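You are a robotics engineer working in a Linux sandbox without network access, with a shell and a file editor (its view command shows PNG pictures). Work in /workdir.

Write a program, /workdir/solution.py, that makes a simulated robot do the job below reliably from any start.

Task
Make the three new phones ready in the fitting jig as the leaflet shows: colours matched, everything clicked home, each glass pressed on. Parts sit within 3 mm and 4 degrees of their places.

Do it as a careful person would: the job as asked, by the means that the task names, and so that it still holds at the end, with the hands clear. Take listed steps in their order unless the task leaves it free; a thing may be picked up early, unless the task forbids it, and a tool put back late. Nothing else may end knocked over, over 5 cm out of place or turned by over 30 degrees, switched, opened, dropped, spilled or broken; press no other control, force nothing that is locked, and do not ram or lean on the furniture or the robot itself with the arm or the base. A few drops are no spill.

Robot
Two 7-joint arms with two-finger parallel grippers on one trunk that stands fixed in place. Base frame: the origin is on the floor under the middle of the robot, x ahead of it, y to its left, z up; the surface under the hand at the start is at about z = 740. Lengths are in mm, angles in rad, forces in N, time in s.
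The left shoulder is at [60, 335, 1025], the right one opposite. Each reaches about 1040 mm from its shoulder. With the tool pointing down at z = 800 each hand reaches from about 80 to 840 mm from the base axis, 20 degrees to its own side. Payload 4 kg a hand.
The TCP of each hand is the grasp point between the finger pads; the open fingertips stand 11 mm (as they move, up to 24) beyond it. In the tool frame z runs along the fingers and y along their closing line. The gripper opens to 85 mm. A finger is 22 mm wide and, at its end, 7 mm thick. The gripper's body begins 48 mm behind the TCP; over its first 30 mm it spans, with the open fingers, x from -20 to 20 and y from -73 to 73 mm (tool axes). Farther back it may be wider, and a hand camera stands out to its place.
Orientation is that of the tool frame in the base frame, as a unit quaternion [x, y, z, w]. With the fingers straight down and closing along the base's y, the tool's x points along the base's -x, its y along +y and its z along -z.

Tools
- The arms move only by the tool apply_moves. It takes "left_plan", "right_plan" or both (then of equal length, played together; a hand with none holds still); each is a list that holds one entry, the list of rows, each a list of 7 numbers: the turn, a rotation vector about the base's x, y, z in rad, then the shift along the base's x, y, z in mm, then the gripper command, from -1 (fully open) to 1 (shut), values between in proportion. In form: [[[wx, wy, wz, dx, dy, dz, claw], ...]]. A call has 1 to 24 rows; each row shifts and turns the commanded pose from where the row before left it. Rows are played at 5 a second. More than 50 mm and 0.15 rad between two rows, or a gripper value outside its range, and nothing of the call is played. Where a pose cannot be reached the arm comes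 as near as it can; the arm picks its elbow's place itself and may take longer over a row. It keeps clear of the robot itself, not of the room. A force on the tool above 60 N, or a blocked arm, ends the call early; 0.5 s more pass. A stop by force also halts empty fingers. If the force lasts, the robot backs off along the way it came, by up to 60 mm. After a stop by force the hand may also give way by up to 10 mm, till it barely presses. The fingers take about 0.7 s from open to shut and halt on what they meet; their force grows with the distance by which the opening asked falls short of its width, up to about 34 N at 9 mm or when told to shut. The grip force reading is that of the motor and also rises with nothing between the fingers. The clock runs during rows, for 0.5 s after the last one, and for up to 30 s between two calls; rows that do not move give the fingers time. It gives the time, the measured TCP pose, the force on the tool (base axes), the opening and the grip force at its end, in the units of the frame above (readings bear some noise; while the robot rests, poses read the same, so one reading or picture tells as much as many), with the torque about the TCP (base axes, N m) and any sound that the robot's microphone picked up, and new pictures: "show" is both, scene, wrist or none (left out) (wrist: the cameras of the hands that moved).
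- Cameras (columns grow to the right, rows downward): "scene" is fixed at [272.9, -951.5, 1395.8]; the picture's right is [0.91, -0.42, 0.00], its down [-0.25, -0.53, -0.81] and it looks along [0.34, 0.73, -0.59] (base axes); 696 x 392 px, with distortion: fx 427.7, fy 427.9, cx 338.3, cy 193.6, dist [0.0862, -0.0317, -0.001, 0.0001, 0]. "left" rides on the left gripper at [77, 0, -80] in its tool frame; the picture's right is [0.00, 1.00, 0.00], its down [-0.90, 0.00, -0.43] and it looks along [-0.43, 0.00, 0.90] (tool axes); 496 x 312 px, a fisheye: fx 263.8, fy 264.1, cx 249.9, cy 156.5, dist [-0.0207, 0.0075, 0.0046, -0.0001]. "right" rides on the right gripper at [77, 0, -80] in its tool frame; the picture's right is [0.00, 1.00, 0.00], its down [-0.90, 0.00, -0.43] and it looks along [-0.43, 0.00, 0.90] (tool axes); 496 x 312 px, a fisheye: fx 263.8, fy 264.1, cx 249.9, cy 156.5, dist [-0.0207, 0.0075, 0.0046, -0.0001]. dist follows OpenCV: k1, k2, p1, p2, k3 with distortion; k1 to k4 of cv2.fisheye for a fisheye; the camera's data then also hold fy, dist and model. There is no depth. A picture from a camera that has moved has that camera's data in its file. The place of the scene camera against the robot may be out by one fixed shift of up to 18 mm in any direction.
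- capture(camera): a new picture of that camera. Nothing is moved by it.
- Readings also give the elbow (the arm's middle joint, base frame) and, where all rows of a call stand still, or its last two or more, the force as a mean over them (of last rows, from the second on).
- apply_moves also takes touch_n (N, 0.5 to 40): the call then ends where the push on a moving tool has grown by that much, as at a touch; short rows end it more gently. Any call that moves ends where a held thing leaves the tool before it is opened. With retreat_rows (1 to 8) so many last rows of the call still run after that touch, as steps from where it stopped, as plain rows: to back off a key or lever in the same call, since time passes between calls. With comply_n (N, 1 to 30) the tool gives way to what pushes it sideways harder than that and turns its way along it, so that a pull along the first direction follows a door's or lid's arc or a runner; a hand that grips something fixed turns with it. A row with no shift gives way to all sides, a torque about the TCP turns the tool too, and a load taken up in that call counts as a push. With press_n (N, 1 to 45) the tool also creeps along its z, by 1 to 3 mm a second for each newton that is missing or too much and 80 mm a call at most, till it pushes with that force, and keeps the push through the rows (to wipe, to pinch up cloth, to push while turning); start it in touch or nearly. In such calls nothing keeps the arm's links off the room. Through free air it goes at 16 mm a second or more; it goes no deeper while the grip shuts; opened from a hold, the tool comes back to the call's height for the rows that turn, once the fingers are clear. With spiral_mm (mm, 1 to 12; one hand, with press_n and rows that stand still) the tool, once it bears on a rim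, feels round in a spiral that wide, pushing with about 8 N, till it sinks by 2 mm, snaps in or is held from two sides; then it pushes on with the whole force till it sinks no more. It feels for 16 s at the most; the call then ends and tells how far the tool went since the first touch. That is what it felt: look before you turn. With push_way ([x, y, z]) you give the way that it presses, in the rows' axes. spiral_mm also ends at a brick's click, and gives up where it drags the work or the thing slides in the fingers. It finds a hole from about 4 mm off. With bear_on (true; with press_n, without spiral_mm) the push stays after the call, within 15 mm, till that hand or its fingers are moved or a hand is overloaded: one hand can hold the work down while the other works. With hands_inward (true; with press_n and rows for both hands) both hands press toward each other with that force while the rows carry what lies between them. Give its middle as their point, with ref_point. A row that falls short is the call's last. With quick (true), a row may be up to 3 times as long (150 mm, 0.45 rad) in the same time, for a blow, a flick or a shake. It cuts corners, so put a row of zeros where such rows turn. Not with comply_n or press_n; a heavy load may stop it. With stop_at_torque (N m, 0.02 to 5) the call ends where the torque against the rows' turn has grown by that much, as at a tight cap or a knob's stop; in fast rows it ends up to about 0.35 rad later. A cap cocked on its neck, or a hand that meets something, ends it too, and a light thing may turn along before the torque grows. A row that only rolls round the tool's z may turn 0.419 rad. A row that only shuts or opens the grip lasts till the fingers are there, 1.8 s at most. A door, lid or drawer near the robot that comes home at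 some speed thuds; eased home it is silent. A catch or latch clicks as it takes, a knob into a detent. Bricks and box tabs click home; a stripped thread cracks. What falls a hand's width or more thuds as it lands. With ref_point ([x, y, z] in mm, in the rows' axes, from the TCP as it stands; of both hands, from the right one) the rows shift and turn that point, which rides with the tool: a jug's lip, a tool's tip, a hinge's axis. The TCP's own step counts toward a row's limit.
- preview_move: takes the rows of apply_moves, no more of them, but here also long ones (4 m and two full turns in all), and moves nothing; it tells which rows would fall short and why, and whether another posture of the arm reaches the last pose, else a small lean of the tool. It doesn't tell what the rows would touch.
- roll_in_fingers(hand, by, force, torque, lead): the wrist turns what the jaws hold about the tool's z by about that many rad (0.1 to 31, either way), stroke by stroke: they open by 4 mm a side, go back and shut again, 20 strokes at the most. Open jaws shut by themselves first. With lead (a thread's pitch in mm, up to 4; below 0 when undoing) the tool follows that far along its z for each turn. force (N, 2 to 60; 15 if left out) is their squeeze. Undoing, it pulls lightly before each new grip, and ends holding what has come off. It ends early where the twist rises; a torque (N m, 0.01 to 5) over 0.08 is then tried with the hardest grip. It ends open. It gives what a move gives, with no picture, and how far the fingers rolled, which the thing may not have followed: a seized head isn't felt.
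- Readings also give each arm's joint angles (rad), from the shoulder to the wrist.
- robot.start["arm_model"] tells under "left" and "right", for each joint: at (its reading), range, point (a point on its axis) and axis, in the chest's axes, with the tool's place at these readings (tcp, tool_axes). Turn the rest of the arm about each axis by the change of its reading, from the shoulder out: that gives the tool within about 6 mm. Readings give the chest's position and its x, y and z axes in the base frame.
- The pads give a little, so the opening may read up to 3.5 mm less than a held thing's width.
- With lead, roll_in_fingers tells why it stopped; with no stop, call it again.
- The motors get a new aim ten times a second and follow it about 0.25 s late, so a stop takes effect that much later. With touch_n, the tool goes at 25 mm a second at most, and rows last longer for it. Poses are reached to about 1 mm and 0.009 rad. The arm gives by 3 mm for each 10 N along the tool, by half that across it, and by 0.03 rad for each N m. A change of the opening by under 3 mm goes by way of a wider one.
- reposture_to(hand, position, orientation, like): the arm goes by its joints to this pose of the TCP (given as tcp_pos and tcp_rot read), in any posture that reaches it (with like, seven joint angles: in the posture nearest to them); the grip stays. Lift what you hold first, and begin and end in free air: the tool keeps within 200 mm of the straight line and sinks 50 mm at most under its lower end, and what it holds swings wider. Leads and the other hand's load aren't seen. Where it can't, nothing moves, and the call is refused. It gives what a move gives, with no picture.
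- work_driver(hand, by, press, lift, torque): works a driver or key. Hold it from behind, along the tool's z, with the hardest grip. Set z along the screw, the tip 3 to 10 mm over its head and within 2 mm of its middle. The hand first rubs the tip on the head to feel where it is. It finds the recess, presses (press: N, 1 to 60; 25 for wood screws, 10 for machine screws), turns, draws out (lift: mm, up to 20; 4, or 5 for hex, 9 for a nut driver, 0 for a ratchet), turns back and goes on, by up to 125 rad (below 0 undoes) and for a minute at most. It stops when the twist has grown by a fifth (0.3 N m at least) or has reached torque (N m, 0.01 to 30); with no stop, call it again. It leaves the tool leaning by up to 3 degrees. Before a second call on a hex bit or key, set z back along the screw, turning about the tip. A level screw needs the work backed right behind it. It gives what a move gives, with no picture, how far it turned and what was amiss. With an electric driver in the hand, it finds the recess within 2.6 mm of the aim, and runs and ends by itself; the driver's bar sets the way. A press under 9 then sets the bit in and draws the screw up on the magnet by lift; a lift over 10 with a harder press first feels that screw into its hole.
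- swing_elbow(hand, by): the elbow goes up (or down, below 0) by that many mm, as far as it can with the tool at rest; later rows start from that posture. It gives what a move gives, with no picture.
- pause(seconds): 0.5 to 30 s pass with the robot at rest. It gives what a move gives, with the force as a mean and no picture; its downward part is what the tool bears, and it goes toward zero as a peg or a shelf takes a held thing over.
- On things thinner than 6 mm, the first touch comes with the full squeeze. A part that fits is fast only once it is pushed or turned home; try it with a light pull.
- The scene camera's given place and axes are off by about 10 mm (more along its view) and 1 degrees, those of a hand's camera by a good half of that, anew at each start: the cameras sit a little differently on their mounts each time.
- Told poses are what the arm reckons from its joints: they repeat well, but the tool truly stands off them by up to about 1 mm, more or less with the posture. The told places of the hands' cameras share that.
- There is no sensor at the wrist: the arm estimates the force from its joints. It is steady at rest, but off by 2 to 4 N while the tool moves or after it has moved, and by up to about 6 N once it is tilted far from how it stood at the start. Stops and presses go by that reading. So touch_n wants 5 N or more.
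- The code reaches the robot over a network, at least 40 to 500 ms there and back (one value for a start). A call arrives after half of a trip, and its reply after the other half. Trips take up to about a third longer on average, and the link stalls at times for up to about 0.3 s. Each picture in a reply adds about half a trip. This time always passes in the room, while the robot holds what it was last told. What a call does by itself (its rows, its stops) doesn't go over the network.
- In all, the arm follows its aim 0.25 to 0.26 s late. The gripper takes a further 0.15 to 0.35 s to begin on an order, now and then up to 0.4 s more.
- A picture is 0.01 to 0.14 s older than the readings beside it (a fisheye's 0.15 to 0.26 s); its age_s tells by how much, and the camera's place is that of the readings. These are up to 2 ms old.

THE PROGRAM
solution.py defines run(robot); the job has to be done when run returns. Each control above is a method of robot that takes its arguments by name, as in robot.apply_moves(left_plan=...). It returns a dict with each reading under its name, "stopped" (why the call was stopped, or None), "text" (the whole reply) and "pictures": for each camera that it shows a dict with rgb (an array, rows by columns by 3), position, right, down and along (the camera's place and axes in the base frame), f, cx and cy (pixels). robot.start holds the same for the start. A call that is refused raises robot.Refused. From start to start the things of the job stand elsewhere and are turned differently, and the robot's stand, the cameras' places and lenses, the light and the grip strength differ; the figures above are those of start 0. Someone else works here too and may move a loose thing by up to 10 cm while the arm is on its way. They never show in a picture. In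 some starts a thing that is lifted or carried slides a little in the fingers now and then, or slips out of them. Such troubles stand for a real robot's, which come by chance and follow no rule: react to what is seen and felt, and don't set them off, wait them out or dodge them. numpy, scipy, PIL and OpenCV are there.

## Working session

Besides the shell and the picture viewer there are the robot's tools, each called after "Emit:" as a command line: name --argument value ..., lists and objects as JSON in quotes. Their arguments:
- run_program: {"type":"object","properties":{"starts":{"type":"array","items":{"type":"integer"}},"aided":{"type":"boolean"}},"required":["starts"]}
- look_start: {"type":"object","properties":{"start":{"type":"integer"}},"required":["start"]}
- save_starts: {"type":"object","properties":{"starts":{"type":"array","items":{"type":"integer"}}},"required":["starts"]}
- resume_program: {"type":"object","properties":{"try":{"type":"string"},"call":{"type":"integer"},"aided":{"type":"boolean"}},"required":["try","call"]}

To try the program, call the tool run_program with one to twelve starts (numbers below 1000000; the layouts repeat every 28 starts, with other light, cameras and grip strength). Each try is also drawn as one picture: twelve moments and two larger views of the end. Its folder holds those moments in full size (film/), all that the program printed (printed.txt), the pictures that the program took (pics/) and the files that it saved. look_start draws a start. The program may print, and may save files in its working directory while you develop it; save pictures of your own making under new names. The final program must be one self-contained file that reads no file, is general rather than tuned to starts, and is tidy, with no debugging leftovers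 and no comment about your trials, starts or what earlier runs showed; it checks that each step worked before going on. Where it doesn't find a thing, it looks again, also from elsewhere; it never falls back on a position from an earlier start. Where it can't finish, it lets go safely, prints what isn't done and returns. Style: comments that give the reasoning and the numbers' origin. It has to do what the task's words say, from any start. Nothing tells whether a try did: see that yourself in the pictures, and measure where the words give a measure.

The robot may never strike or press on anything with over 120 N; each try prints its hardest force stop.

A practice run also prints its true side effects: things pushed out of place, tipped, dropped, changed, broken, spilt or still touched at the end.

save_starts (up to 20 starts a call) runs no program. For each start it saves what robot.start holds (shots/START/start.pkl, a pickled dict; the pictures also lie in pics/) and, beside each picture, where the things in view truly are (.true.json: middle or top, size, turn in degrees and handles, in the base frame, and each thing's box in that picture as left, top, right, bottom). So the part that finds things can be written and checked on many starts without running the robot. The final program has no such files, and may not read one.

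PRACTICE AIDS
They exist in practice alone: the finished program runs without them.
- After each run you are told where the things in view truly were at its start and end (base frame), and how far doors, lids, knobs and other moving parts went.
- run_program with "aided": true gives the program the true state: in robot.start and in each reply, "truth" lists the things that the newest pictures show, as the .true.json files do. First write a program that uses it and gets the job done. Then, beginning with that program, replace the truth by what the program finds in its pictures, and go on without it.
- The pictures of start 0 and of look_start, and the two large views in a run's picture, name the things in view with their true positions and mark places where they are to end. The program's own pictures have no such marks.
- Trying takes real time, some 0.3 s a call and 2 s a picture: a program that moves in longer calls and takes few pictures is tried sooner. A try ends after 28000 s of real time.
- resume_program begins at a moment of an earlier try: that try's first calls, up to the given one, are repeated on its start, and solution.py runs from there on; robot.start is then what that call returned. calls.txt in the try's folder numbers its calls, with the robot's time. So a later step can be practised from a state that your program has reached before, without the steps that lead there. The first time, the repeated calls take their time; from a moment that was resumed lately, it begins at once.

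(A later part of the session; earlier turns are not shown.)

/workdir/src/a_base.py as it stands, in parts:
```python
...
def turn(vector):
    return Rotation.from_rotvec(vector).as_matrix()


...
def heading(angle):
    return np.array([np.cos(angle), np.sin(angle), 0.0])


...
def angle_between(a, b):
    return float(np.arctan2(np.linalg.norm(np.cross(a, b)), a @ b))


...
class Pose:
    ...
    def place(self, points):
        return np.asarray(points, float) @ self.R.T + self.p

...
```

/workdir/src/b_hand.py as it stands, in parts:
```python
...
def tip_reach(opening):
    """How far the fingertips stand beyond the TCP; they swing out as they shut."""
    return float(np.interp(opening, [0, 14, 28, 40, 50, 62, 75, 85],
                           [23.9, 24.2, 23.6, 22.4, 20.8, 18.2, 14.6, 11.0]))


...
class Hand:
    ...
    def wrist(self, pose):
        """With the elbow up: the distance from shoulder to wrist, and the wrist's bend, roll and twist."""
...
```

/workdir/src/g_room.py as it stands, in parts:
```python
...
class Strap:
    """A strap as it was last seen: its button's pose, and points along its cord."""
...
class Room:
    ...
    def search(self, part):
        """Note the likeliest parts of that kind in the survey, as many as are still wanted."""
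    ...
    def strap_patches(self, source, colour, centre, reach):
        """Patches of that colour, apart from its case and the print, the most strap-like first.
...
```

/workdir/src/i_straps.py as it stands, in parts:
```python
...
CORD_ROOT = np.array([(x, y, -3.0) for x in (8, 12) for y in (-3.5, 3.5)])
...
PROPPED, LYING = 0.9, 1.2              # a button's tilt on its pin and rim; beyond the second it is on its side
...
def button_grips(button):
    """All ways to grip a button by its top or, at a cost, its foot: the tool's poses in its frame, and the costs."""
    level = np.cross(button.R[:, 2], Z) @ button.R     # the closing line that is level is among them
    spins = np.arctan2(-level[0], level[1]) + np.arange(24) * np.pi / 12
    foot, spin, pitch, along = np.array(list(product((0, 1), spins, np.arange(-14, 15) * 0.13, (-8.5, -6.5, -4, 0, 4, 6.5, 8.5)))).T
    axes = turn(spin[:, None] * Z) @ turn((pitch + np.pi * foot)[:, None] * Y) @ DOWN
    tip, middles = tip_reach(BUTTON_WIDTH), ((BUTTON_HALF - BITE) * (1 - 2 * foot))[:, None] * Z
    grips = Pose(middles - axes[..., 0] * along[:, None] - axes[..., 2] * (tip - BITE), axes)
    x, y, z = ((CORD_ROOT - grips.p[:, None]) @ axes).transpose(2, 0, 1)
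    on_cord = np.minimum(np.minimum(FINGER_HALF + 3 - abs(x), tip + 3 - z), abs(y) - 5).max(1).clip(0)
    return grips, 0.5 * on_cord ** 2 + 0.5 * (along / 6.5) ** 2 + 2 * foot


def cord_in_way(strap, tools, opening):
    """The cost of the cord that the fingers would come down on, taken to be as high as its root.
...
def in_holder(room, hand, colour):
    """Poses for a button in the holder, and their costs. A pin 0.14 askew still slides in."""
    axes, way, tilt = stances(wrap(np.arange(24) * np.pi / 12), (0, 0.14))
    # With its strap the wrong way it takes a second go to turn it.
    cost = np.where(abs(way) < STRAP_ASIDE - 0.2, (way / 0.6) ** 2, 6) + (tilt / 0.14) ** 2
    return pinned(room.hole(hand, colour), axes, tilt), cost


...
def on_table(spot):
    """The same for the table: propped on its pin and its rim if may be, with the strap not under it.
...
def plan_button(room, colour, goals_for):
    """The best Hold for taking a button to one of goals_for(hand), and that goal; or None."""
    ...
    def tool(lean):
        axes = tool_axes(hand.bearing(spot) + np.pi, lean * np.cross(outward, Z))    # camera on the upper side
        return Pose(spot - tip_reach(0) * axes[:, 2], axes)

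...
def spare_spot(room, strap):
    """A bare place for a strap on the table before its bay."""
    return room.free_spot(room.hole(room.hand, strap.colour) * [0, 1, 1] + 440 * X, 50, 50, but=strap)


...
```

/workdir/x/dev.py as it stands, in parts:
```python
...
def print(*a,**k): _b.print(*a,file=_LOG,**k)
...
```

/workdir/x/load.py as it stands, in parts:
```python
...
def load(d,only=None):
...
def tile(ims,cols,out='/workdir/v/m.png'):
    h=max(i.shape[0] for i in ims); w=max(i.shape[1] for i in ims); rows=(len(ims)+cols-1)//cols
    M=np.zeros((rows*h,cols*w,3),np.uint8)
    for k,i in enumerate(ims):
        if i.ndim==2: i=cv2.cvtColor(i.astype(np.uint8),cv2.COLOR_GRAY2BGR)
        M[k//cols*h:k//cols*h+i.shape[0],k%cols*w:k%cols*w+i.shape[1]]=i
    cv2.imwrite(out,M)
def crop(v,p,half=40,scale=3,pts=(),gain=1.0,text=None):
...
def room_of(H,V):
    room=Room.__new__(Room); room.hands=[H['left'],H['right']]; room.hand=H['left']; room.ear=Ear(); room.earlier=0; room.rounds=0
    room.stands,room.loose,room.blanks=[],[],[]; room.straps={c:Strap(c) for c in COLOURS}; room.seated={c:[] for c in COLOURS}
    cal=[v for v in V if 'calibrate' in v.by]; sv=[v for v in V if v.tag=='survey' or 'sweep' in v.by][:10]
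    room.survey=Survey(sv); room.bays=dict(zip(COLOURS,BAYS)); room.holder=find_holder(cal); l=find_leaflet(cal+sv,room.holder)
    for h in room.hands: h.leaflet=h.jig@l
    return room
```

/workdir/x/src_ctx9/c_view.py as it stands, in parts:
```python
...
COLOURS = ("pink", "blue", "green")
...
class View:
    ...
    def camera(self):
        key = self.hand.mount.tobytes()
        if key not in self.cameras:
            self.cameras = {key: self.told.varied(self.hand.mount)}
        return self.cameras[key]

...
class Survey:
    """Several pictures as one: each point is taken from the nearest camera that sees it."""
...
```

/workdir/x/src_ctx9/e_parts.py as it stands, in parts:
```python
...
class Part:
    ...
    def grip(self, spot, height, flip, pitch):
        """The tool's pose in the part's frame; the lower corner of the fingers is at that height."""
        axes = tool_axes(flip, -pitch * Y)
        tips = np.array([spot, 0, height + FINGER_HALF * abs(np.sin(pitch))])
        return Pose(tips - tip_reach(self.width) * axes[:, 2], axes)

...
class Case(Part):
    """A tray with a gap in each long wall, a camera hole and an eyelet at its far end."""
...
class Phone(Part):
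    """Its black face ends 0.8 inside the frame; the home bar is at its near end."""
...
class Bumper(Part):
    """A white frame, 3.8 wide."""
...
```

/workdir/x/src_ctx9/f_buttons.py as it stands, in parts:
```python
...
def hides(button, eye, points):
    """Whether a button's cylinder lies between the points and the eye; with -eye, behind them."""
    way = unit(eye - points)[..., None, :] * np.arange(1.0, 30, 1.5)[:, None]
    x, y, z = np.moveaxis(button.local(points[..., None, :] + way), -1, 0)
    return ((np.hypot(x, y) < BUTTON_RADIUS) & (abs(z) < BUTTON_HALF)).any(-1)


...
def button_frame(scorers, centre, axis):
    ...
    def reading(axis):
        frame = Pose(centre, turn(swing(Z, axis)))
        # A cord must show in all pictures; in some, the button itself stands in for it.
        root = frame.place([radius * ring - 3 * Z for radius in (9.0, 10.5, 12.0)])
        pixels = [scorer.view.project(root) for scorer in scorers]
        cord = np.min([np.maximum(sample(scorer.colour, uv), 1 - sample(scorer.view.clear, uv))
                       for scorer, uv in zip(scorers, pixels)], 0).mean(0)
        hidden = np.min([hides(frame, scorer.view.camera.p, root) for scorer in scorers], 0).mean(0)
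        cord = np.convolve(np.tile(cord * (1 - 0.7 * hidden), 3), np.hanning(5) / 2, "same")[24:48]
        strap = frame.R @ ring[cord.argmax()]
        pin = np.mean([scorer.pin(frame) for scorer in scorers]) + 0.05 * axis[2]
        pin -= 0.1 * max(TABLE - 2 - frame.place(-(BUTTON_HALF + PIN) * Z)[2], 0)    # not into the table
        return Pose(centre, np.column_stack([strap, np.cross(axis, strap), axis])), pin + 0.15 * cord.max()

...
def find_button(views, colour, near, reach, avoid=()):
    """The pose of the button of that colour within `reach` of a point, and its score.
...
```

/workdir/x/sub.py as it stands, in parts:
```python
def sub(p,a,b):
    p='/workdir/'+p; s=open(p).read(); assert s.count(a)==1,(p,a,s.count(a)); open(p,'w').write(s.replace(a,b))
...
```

```bash
cd /workdir && cat > t32.py <<'EOF'
exec(open('x/load.py').read())
import re
lean=lambda p:np.degrees(angle_between(p.R[:,2],-Z))
def show(plan,strap):
    if not plan: return 'none'
    h,g=plan; tip=h.grip.place(tip_reach(14)*Z)
    w=h.hand.wrist(g@h.grip); w0=h.hand.wrist(h.tool)
    return '%s op%d pick %.0f tipz %.1f put %.0f gt %.0f gy %.0f top(%.1f %.1f) cordz %.1f cord %.0f tw %.1f/%.1f'%(h.hand.side[0],h.opening,lean(h.tool),tip[2],lean(g@h.grip),np.degrees(g.tilt),np.degrees(g.yaw),*g.R[:2,2],g.R[2,0],(cord_in_way(strap,h.tool[None],h.opening)[0]/0.3)**.5,w0[3],w[3])
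for d,cases in (('runs/028_start130',[(24,'blue'),(28,'blue'),(49,'pink'),(53,'pink'),(60,'pink'),(72,'pink'),(79,'pink'),(99,'green'),(103,'green'),(111,'green'),(115,'green'),(135,'green')]),('runs/028_start112',[(31,'blue')])):
    H,V=load(d); room=room_of(H,V[:24]); log=open(d+'/log.txt').read()
    for part in [Case(k) for k in COLOURS]+[Bumper(),Phone()]: room.search(part)
    for n,col in cases:
        near=np.array([*map(float,re.search(r'p%d button score \S+ near \[([^\]]*)\]'%n,log)[1].split()),750])
        W=V[n:n+3]; room.hand=W[0].hand
        for k in COLOURS: room.straps[k]=Strap(k)
        strap=room.straps[col]; P,s=find_button(W,col,near,75); strap.pose=P
        patches=room.strap_patches(Survey(W),col,P.p,(100,100)); strap.cord=np.concatenate([P.p[None],*(p for _,p in patches[:2])])
        t0=time.time(); spot=spare_spot(room,strap); plan=plan_button(room,col,lambda h:on_table(spot) if P.tilt>LYING else in_holder(room,h,col))
        print(n,col,P.p,'t%.0f'%np.degrees(P.tilt),show(plan,strap),'%.1fs'%(time.time()-t0))
        if plan and P.tilt>LYING:
            strap.pose=g=plan[1]; strap.cord=g.p+np.arange(0,80,3)[:,None]*heading(g.yaw); room.hand=plan[0].hand
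            t0=time.time(); print('        then',g.p,show(plan_button(room,col,lambda h:in_holder(room,h,col)),strap),'%.1fs'%(time.time()-t0),flush=True)
EOF
timeout 550 python3 t32.py
```

```text
24 blue [772.  115.5 748. ] t72 l op28 pick 10 tipz 11.4 put 31 gt 52 gy -67 top(0.0 0.8) cordz 0.8 cord 1 tw 0.1/0.2 0.3s
        then [440.  -40.  749.9] l op28 pick 22 tipz 2.5 put 30 gt 0 gy 120 top(0.0 0.0) cordz 0.0 cord 0 tw 0.8/0.6 0.8s
28 blue [765.5 113.5 747.8] t85 l op28 pick 12 tipz 12.4 put 46 gt 52 gy -65 top(0.6 0.6) cordz 0.4 cord 0 tw 0.0/0.9 0.3s
        then [440.  -40.  749.9] r op28 pick 14 tipz 5.9 put 37 gt 0 gy -30 top(0.0 0.0) cordz 0.0 cord 0 tw 0.0/0.7 0.5s
49 pink [409.7 109.2 747.6] t84 l op28 pick 9 tipz 8.8 put 23 gt 52 gy -67 top(0.0 0.8) cordz 0.8 cord 1 tw 0.1/0.3 0.3s
        then [440.   60.  749.9] l op28 pick 22 tipz 2.5 put 30 gt 0 gy 120 top(0.0 0.0) cordz 0.0 cord 0 tw 0.9/0.6 0.8s
53 pink [763.4  45.3 748.2] t71 l op21 pick 25 tipz 12.4 put 45 gt 52 gy -67 top(0.0 0.8) cordz 0.8 cord 5 tw 0.2/0.5 0.2s
        then [440.   60.  749.9] l op28 pick 22 tipz 2.5 put 30 gt 0 gy 120 top(0.0 0.0) cordz 0.0 cord 0 tw 0.9/0.6 0.8s
60 pink [475.   99.8 747.2] t90 l op28 pick 8 tipz 9.4 put 31 gt 52 gy -92 top(0.6 0.6) cordz 0.7 cord 0 tw 0.0/0.7 0.4s
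        then [440.   60.  749.9] r op28 pick 23 tipz 7.0 put 39 gt 8 gy -30 top(-0.1 0.1) cordz 0.1 cord 0 tw 0.3/0.8 0.7s
72 pink [765.   29.1 747.9] t97 l op21 pick 16 tipz -12.0 put 4 gt 90 gy 74 top(0.7 -0.7) cordz 1.0 cord 4 tw 0.0/0.1 0.2s
        then [440.  60. 747.] none 0.6s
79 pink [504.8  70.9 747.7] t93 l op21 pick 4 tipz 12.0 put 38 gt 52 gy -135 top(0.6 0.6) cordz 0.8 cord 0 tw 0.0/0.7 0.4s
        then [440.   60.  749.9] l op28 pick 29 tipz 0.3 put 22 gt 0 gy 120 top(0.0 0.0) cordz 0.0 cord 0 tw 0.5/0.4 0.6s
99 green [653.1 251.2 747.2] t86 l op28 pick 4 tipz 11.4 put 34 gt 52 gy -25 top(0.6 0.6) cordz -0.4 cord 0 tw 0.0/0.9 0.4s
        then [ 440.  -120.   749.9] r op28 pick 29 tipz 0.3 put 22 gt 0 gy 0 top(0.0 0.0) cordz 0.0 cord 0 tw 0.1/0.4 0.5s
103 green [ 439.4 -125.5  747.2] t94 r op28 pick 4 tipz 12.0 put 38 gt 52 gy 113 top(0.0 -0.8) cordz 0.8 cord 5 tw 0.1/0.4 0.3s
        then [ 440.  -120.   749.9] r op28 pick 23 tipz 5.6 put 43 gt 8 gy -30 top(-0.1 0.0) cordz 0.1 cord 0 tw 0.3/0.8 0.7s
111 green [ 757.  -124.2  757.5] t91 r op28 pick 13 tipz 12.6 put 53 gt 52 gy 133 top(0.0 -0.8) cordz 0.7 cord 0 tw 0.2/0.6 0.4s
        then [ 440.  -120.   749.9] r op28 pick 18 tipz 4.6 put 31 gt 8 gy -30 top(-0.1 0.1) cordz 0.1 cord 0 tw 0.5/0.5 0.6s
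115 green [ 440.5 -122.7  747.2] t94 r op28 pick 5 tipz 12.0 put 38 gt 52 gy -32 top(0.0 0.8) cordz 0.6 cord 0 tw 0.1/1.2 0.4s
        then [ 440.  -120.   749.9] r op28 pick 22 tipz 4.7 put 23 gt 8 gy -30 top(-0.1 0.1) cordz 0.1 cord 0 tw 0.3/0.4 0.5s
135 green [ 753.6 -132.   757. ] t92 r op28 pick 12 tipz 12.6 put 53 gt 52 gy -9 top(0.0 0.8) cordz 0.2 cord 0 tw 0.2/1.2 0.4s
        then [ 440.  -120.   749.9] r op28 pick 22 tipz 3.7 put 30 gt 0 gy -15 top(0.0 0.0) cordz 0.0 cord 0 tw 0.3/0.6 0.4s
31 blue [ 577.1 -292.6  748.8] t48 r op28 pick 15 tipz 0.7 put 29 gt 8 gy 0 top(0.1 -0.1) cordz -0.1 cord 0 tw 0.4/0.6 0.5s
```

```bash
cd /workdir && cat > t33.py <<'EOF'
exec(open('x/load.py').read())
import re
d='runs/028_start130'; H,V=load(d); log=open(d+'/log.txt').read(); ims=[]
for n,col in [(49,'pink'),(60,'pink'),(79,'pink'),(103,'green'),(115,'green'),(28,'blue')]:
    near=np.array([*map(float,re.search(r'p%d button score \S+ near \[([^\]]*)\]'%n,log)[1].split()),750])
    W=V[n:n+3]; P,s=find_button(W,col,near,75)
    for v in W[:2]: ims.append(crop(v,P.p,62,2.4,[(P.place([[x,0,-3] for x in (7,9,11,13)]),(0,0,255)),(P.place([[0,0,z] for z in (-7,-10,-13)]),(0,255,255))],text=f'{n}'))
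tile(ims,4)
EOF
python3 t33.py
```

```text
(no output)
```

View /workdir/v/m.png

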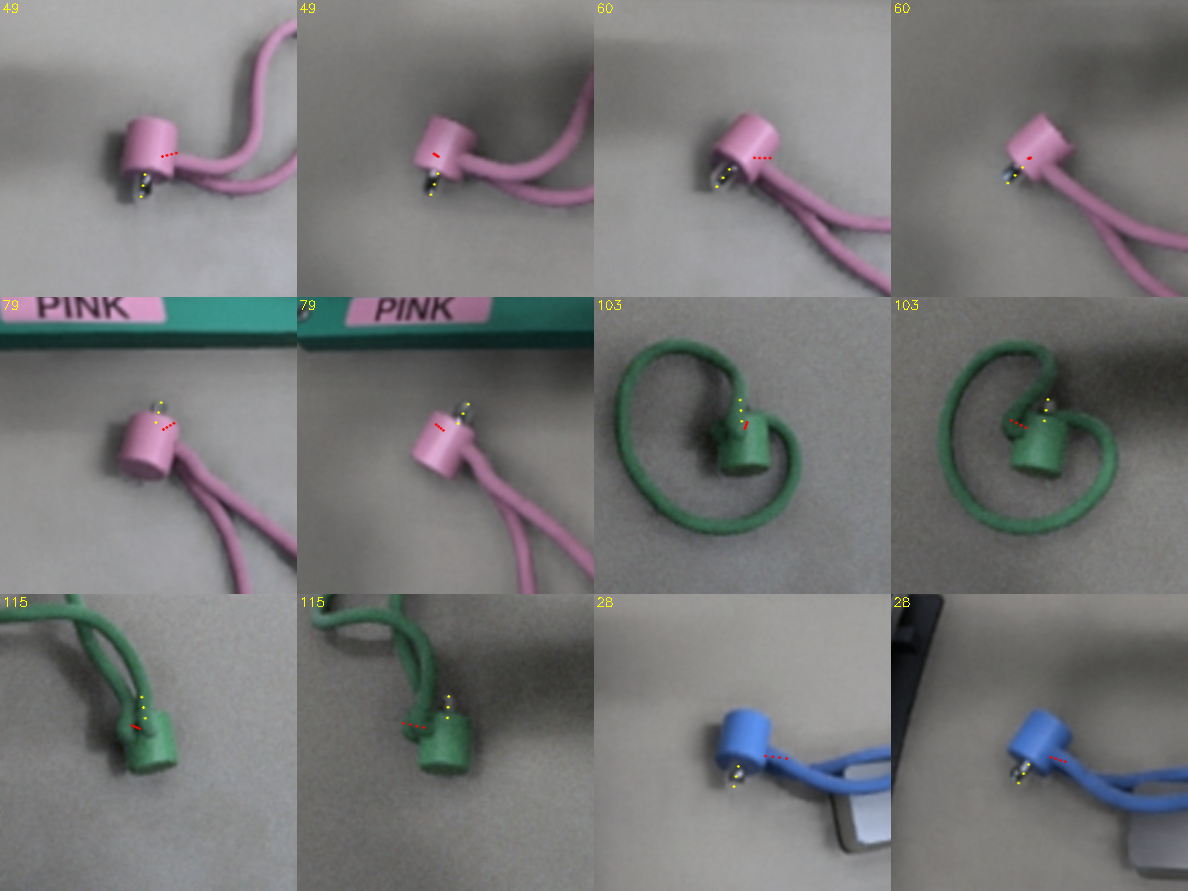

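```bash
cd /workdir && cat > /tmp/e3.py <<'EOF'
import sys; sys.path.insert(0,'x')
from sub import sub, between
sub('src/f_buttons.py','''        hidden = np.min([hides(frame, scorer.view.camera.p, root) for scorer in scorers], 0).mean(0)
''','''        eyes = [scorer.view.camera.p for scorer in scorers]
        hidden = np.mean([hides(frame, eye, root) | hides(frame, 2 * centre - eye, root) for eye in eyes], 0).mean(0)
''')
sub('src/f_buttons.py','''# A cord must show in all pictures; in some, the button itself stands in for it.''','''# A cord must show in all pictures; where the button is in line with it, that tells little.''')
S='src/i_straps.py'
sub(S,'''    x, y, z = ((CORD_ROOT - grips.p[:, None]) @ axes).transpose(2, 0, 1)
''','''    roots = CORD_ROOT
    if LYING < button.tilt < np.pi - LYING:            # on its side it rolls, so the cord may be anywhere round it
        roots = np.concatenate([CORD_ROOT @ turn(Z * k * np.pi / 4) for k in range(8)])
    x, y, z = ((roots - grips.p[:, None]) @ axes).transpose(2, 0, 1)
''')
EOF
python3 /tmp/e3.py && python3 t33.py && timeout 500 python3 t32.py | cut -c1-150
```

```text
24 blue [772.  115.5 748. ] t72 l op28 pick 10 tipz 11.4 put 32 gt 52 gy -0 top(0.0 0.8) cordz -0.0 cord 0 tw 0.1/0.4 0.3s
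        then [440.  -40.  749.9] r op28 pick 30 tipz -1.3 put 22 gt 0 gy 0 top(0.0 0.0) cordz 0.0 cord 0 tw 0.4/0.4 0.4s
28 blue [765.5 113.5 747.8] t85 l op28 pick 12 tipz 12.4 put 46 gt 52 gy -45 top(0.6 0.6) cordz 0.0 cord 0 tw 0.0/0.9 0.3s
        then [440.  -40.  749.9] r op28 pick 30 tipz -1.3 put 22 gt 0 gy 0 top(0.0 0.0) cordz 0.0 cord 0 tw 0.1/0.4 0.5s
49 pink [409.7 109.2 747.6] t84 l op28 pick 9 tipz 10.8 put 23 gt 52 gy -0 top(0.0 0.8) cordz -0.0 cord 1 tw 0.1/0.3 0.4s
        then [440.   60.  749.9] r op28 pick 22 tipz 4.7 put 30 gt 0 gy -15 top(0.0 0.0) cordz 0.0 cord 0 tw 0.2/0.5 0.4s
53 pink [763.4  45.3 748.2] t71 l op21 pick 18 tipz 11.4 put 30 gt 52 gy -77 top(0.6 0.6) cordz 0.6 cord 4 tw 0.3/0.8 0.3s
        then [440.   60.  749.9] r op28 pick 13 tipz 7.0 put 39 gt 8 gy -30 top(-0.1 0.1) cordz 0.1 cord 0 tw 0.2/0.8 0.6s
60 pink [475.   99.8 747.2] t90 l op28 pick 8 tipz 11.4 put 32 gt 52 gy -180 top(0.0 -0.8) cordz -0.0 cord 0 tw 0.0/0.9 0.5s
        then [440.   60.  749.9] r op28 pick 30 tipz -1.3 put 22 gt 0 gy -15 top(0.0 0.0) cordz 0.0 cord 0 tw 1.0/0.3 0.4s
72 pink [765.   29.1 747.9] t97 l op21 pick 16 tipz -12.0 put 4 gt 90 gy -135 top(0.7 -0.7) cordz 0.5 cord 3 tw 0.0/0.1 0.2s
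        then [440.  60. 747.] none 0.6s
79 pink [504.8  70.9 747.7] t93 l op28 pick 4 tipz 12.0 put 43 gt 52 gy 160 top(0.0 0.8) cordz -0.4 cord 0 tw 0.0/0.2 0.5s
        then [440.   60.  749.9] l op28 pick 29 tipz 0.3 put 22 gt 0 gy 0 top(0.0 0.0) cordz 0.0 cord 0 tw 1.2/0.4 0.4s
99 green [653.1 251.2 747.2] t86 l op28 pick 4 tipz 11.4 put 34 gt 52 gy -25 top(0.6 0.6) cordz -0.4 cord 0 tw 0.0/0.9 0.3s
        then [ 440.  -120.   749.9] r op28 pick 29 tipz 0.3 put 22 gt 0 gy 0 top(0.0 0.0) cordz 0.0 cord 0 tw 0.1/0.4 0.5s
103 green [ 439.4 -125.5  747.2] t94 r op28 pick 4 tipz 12.0 put 38 gt 52 gy 133 top(0.0 -0.8) cordz 0.7 cord 5 tw 0.1/0.4 0.3s
        then [ 440.  -120.   749.9] r op28 pick 18 tipz 4.6 put 31 gt 8 gy -30 top(-0.1 0.1) cordz 0.1 cord 0 tw 0.5/0.5 0.5s
111 green [ 757.  -124.2  757.5] t91 r op28 pick 13 tipz 12.6 put 53 gt 52 gy 160 top(0.0 -0.8) cordz 0.4 cord 0 tw 0.2/0.6 0.4s
        then [ 440.  -120.   749.9] r op28 pick 18 tipz 4.6 put 29 gt 8 gy -15 top(0.0 0.1) cordz 0.0 cord 0 tw 0.5/0.5 0.5s
115 green [ 440.5 -122.7  747.2] t94 r op28 pick 5 tipz 12.0 put 38 gt 52 gy -20 top(0.0 0.8) cordz 0.4 cord 0 tw 0.1/1.2 0.5s
        then [ 440.  -120.   749.9] r op28 pick 14 tipz 5.9 put 29 gt 8 gy -30 top(0.0 0.1) cordz 0.1 cord 0 tw 0.3/0.5 0.3s
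135 green [ 753.6 -132.   757. ] t92 r op28 pick 12 tipz 12.6 put 53 gt 52 gy -0 top(0.0 0.8) cordz -0.0 cord 0 tw 0.2/1.2 0.4s
        then [ 440.  -120.   749.9] r op28 pick 22 tipz 4.7 put 30 gt 0 gy 0 top(0.0 0.0) cordz 0.0 cord 0 tw 0.3/0.6 0.5s
31 blue [ 577.1 -292.6  748.8] t48 r op28 pick 11 tipz 5.9 put 37 gt 0 gy 15 top(0.0 0.0) cordz 0.0 cord 0 tw 0.1/0.7 0.5s
```

View /workdir/v/m.png

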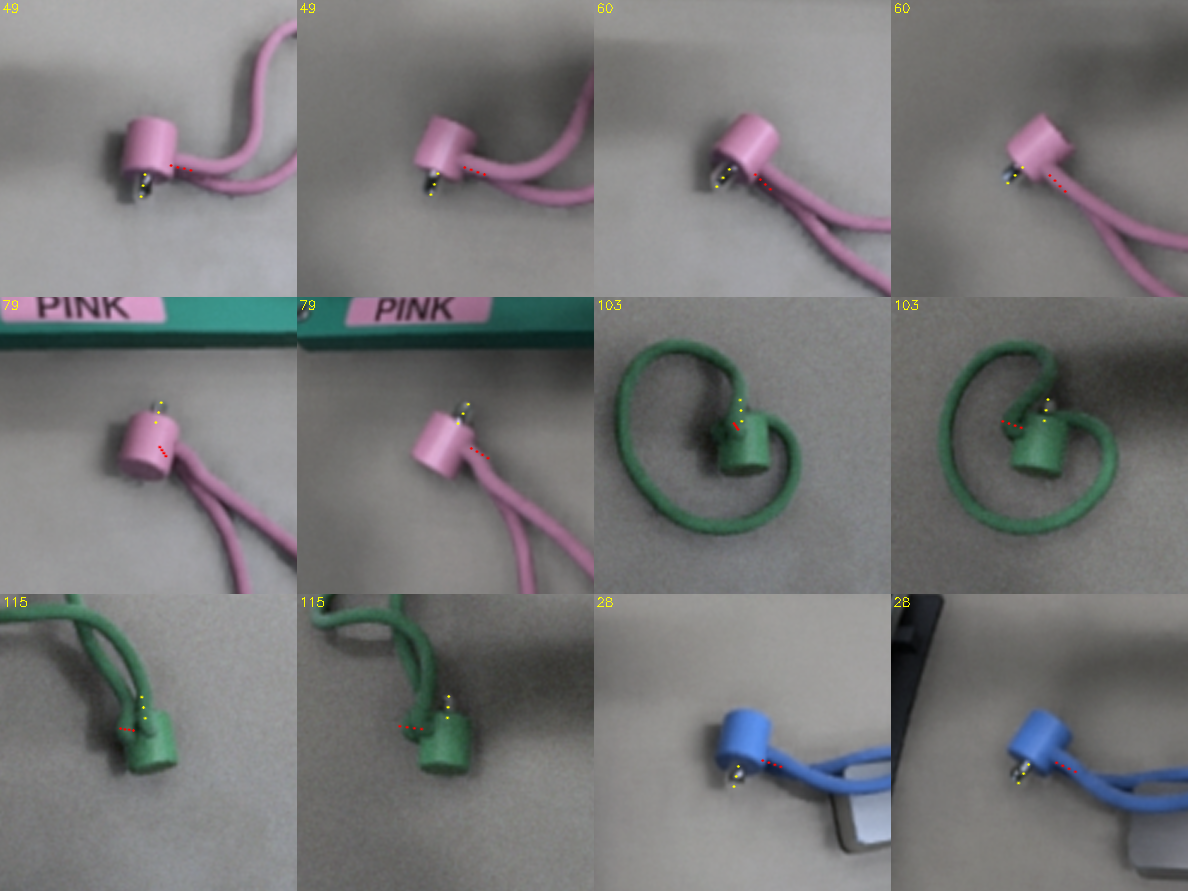

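```bash
cd /workdir && wc -l src/*.py && cat build.py && cat x/dev.py && cat x/trace.py
```

```text
   134 src/a_base.py
   334 src/b_hand.py
   259 src/c_view.py
   124 src/d_jig.py
   303 src/e_parts.py
   194 src/f_buttons.py
   252 src/g_room.py
   268 src/h_flat.py
   462 src/i_straps.py
   124 src/j_job.py
  2454 total
import sys,glob
src=''.join(open(f).read() for f in sorted(glob.glob('/workdir/src/[a-z]_*.py')))
for extra in sys.argv[1:]: src+='\n\n'+open(extra).read()
open('/workdir/solution.py','w').write(src.rstrip('\n')+'\n')
import pickle, time as _t
np.set_printoptions(precision=1,suppress=True,linewidth=170)
import builtins as _b
_LOG=open('log.txt','w',buffering=1)
def print(*a,**k): _b.print(*a,file=_LOG,**k)
TAG=['']; NSHOT=[0]; TRUTH={}
_look=Hand.look
def _dev_look(self):
    r=self.ear.note(self.robot.capture(camera=self.side)); p=r['pictures'][self.side]
    v=View(p,self); v.truth=r.get('truth'); v.n=NSHOT[0]
    import sys as _s
    f=_s._getframe(1); names=[]
    while f and len(names)<4: names.append(f.f_code.co_name); f=f.f_back
    pickle.dump(dict(pic=p,side=self.side,truth=v.truth,tag=TAG[0],by=names,reading={k:x for k,x in self.reading.items() if k not in('pictures','text','arm_model')},
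        mount=self.mount,white=self.white,jig=None if self.jig is None else (self.jig.p,self.jig.R)),open(f'p{NSHOT[0]:03d}.pkl','wb'))
    NSHOT[0]+=1
    return v
Hand.look=_dev_look
_play=Hand.play
_STD=('time','tcp_pos','tcp_rot','wrist_force','mean force','torque','gripper_width','grasp_force','joint angles','elbow','joints allow','chest ')
NCALL=[0]
def _dev_play(self,rows,**o):
    s=_play(self,rows,**o)
    ex=[x[:200] for x in self.reading['text'].split('\n') if x and not any(k in x.split(':')[0] for k in _STD)]
    ex=[('TOUCH' if 'force on the tool changed' in e and 'touch_n' in o else e) for e in ex]
    if ex: print('      >>',self.side[0],'t',self.reading['time'],self.pose.p,ex)
    return s
Hand.play=_dev_play
def st(h,tag=''):
    e=h.aim.inverse()@h.pose
    print(tag,h.side[0],'t',h.reading['time'],h.pose.p,'err',h.pose.p-h.aim.p,Rotation.from_matrix(e.R).as_rotvec()*1000,'F',h.reading[h.side+'_wrist_force'],'w',h.width,'g',h.reading[h.side+'_grasp_force'],'q',np.round(h.reading[h.side+'_joint angles'],1),'yaw %.2f'%h.yaw)
import functools as _f, traceback as _tb
LAST={'truth':[]}
_l2=Hand.look
def _look2(self):
    v=_l2(self); LAST['truth']=v.truth or []; LAST['n']=v.n; return v
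Hand.look=_look2
_N={'phone':'compact phone','bumper':'front bumper','glass':'screen glass'}
def _tr(name,p):
    n=_N.get(name,'strap button' if 'strap' in name else 'compact case')
    T=[t for t in LAST['truth'] if t['name']==n]
    if not T: return ''
    t=min(T,key=lambda t:np.linalg.norm(np.array(t['centre'])-p))
    return f"| true-est {np.array(t['centre'])-p} yaw {t['yaw']+90:.0f} tilt {t['tilt']}"
def _ps(p): return f"{p.p} y{np.degrees(p.yaw):.1f} t{np.degrees(p.tilt):.1f}"
def _thing(t):
    if isinstance(t,Loose): return f"{t.part.name} {_ps(t.pose)} "+_tr(t.part.name,t.pose.place([7.5*isinstance(t.part,Case),0,t.part.size[2]/2]))
    return f"{t.colour} {_ps(t.pose)} "+_tr('strap',t.pose.place([0,0,-3]))
def _lean(p): return int(np.degrees(angle_between(p.R[:,2],-Z)))
def _wrap(name,after=None,before=None):
    f=globals()[name]
    @_f.wraps(f)
    def g(*a,**k):
        if before: print(before(*a,**k))
        r=f(*a,**k)
        if after:
            s=after(r,*a,**k)
            if s: print('  ',s)
        return r
    globals()[name]=g
_wrap('fit_part',before=lambda room,part,c:f"== {part.name} -> {c} t={room.hand.reading['time']} pic {NSHOT[0]}")
_wrap('park_strap',before=lambda room,c:f"== park {c} t={room.hand.reading['time']} pic {NSHOT[0]}")
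_wrap('pin_strap',before=lambda room,c:f"== pin {c} t={room.hand.reading['time']} pic {NSHOT[0]}")
_wrap('find_again',lambda r,room,t,v:f"p{v.n} find {r} {_thing(t)}")
_wrap('look_aside',lambda r,t,v:f"stereo {_thing(t)}")
_wrap('steady_leaflet',lambda r,h,y:f"steady {h.side} {h.pose.p} F {h.reading[h.side+'_wrist_force']}")
_wrap('take_part',lambda h,room,t,g:h and f"took {h.hand.side} w{h.hand.width} pitch {_lean(h.grip)} tool yaw {np.degrees(h.hand.yaw):.0f} {_thing(t)}")
_wrap('find_button',lambda r,V,c,near,*a:f"p{V[0].n} button score {r[1]:.2f} near {near[:2]} "+('' if r[0] is None else _ps(r[0])+_tr('strap',r[0].place([0,0,-3]))))
_wrap('plan_button',lambda r,room,c,g:'no plan' if r is None else f"plan {r[0].hand.side} pick {_lean(r[0].tool)} put {_lean(r[1]@r[0].grip)} goal {_ps(r[1])}")
_wrap('plan_cord',lambda h,room,s:'no cord plan' if h is None else f"cord plan {h.hand.side} {_ps(h.tool)}")
_wrap('take_button',lambda r,room,h:f"took w{h.hand.width}")
_wrap('lower_part',lambda tool,h,goal:f"touch err {h.hand.pose.p-tool.p} rot {Rotation.from_matrix(h.hand.pose.R@tool.R.T).as_rotvec()*1000} F {h.hand.reading[h.hand.side+'_wrist_force']}")
_wrap('let_go',before=lambda h:f"   release {_ps(h.hand.pose@h.grip.inverse())} F {h.hand.reading[h.hand.side+'_wrist_force']} w{h.hand.width}->{h.opening} joints {h.hand.ear.joints}")
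_wrap('misfit',lambda r,t,g,v:f"p{v.n} misfit {r:.1f} goal {_ps(g)} {_thing(t)}")
_wrap('push_on',lambda r,room,p,o,f,**k:f"pushed {p(room.hand)} joints {room.ear.joints}")
_wrap('find_hole',lambda r,room,h,g,hops:f"hole at {h.hand.pose.p-(g@h.grip).p}")
_press=Hand.press
def _press2(self,f,rows=5,**o):
    p=self.pose.p; _press(self,f,rows,**o); print('      press',f,o,'moved',self.pose.p-p,'F',self.reading[self.side+'_wrist_force'])
Hand.press=_press2
_ih=Part.in_hand
def _in_hand(self,e,v):
    p=_ih(self,e,v)
    if p is None: print(f'   p{v.n} in hand None')
    else:
        d=e.inverse()@p; print(f'   p{v.n} in hand',d.p,Rotation.from_matrix(d.R).as_rotvec()*1000,_tr(self.name,p.place([7.5*isinstance(self,Case),0,self.size[2]/2])))
    return p
Part.in_hand=_in_hand
_persist=persist
def persist(room,tries,step,*a):
    def guarded(*b):
        try: return step(*b)
        except (Setback,room.hand.robot.Refused): raise
        except Exception: print('CRASH',_tb.format_exc()); raise Setback('crash')
    return _persist(room,tries,guarded,*a)
_run=run
_T0=_t.time()
def run(robot):
    try: _run(robot)
    except BaseException: print(_tb.format_exc()); raise
    print('END t',robot.pause(seconds=0.5)['time'],'pics',NSHOT[0],'wall',int(_t.time()-_T0),'cpu',int(_t.process_time()))
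```

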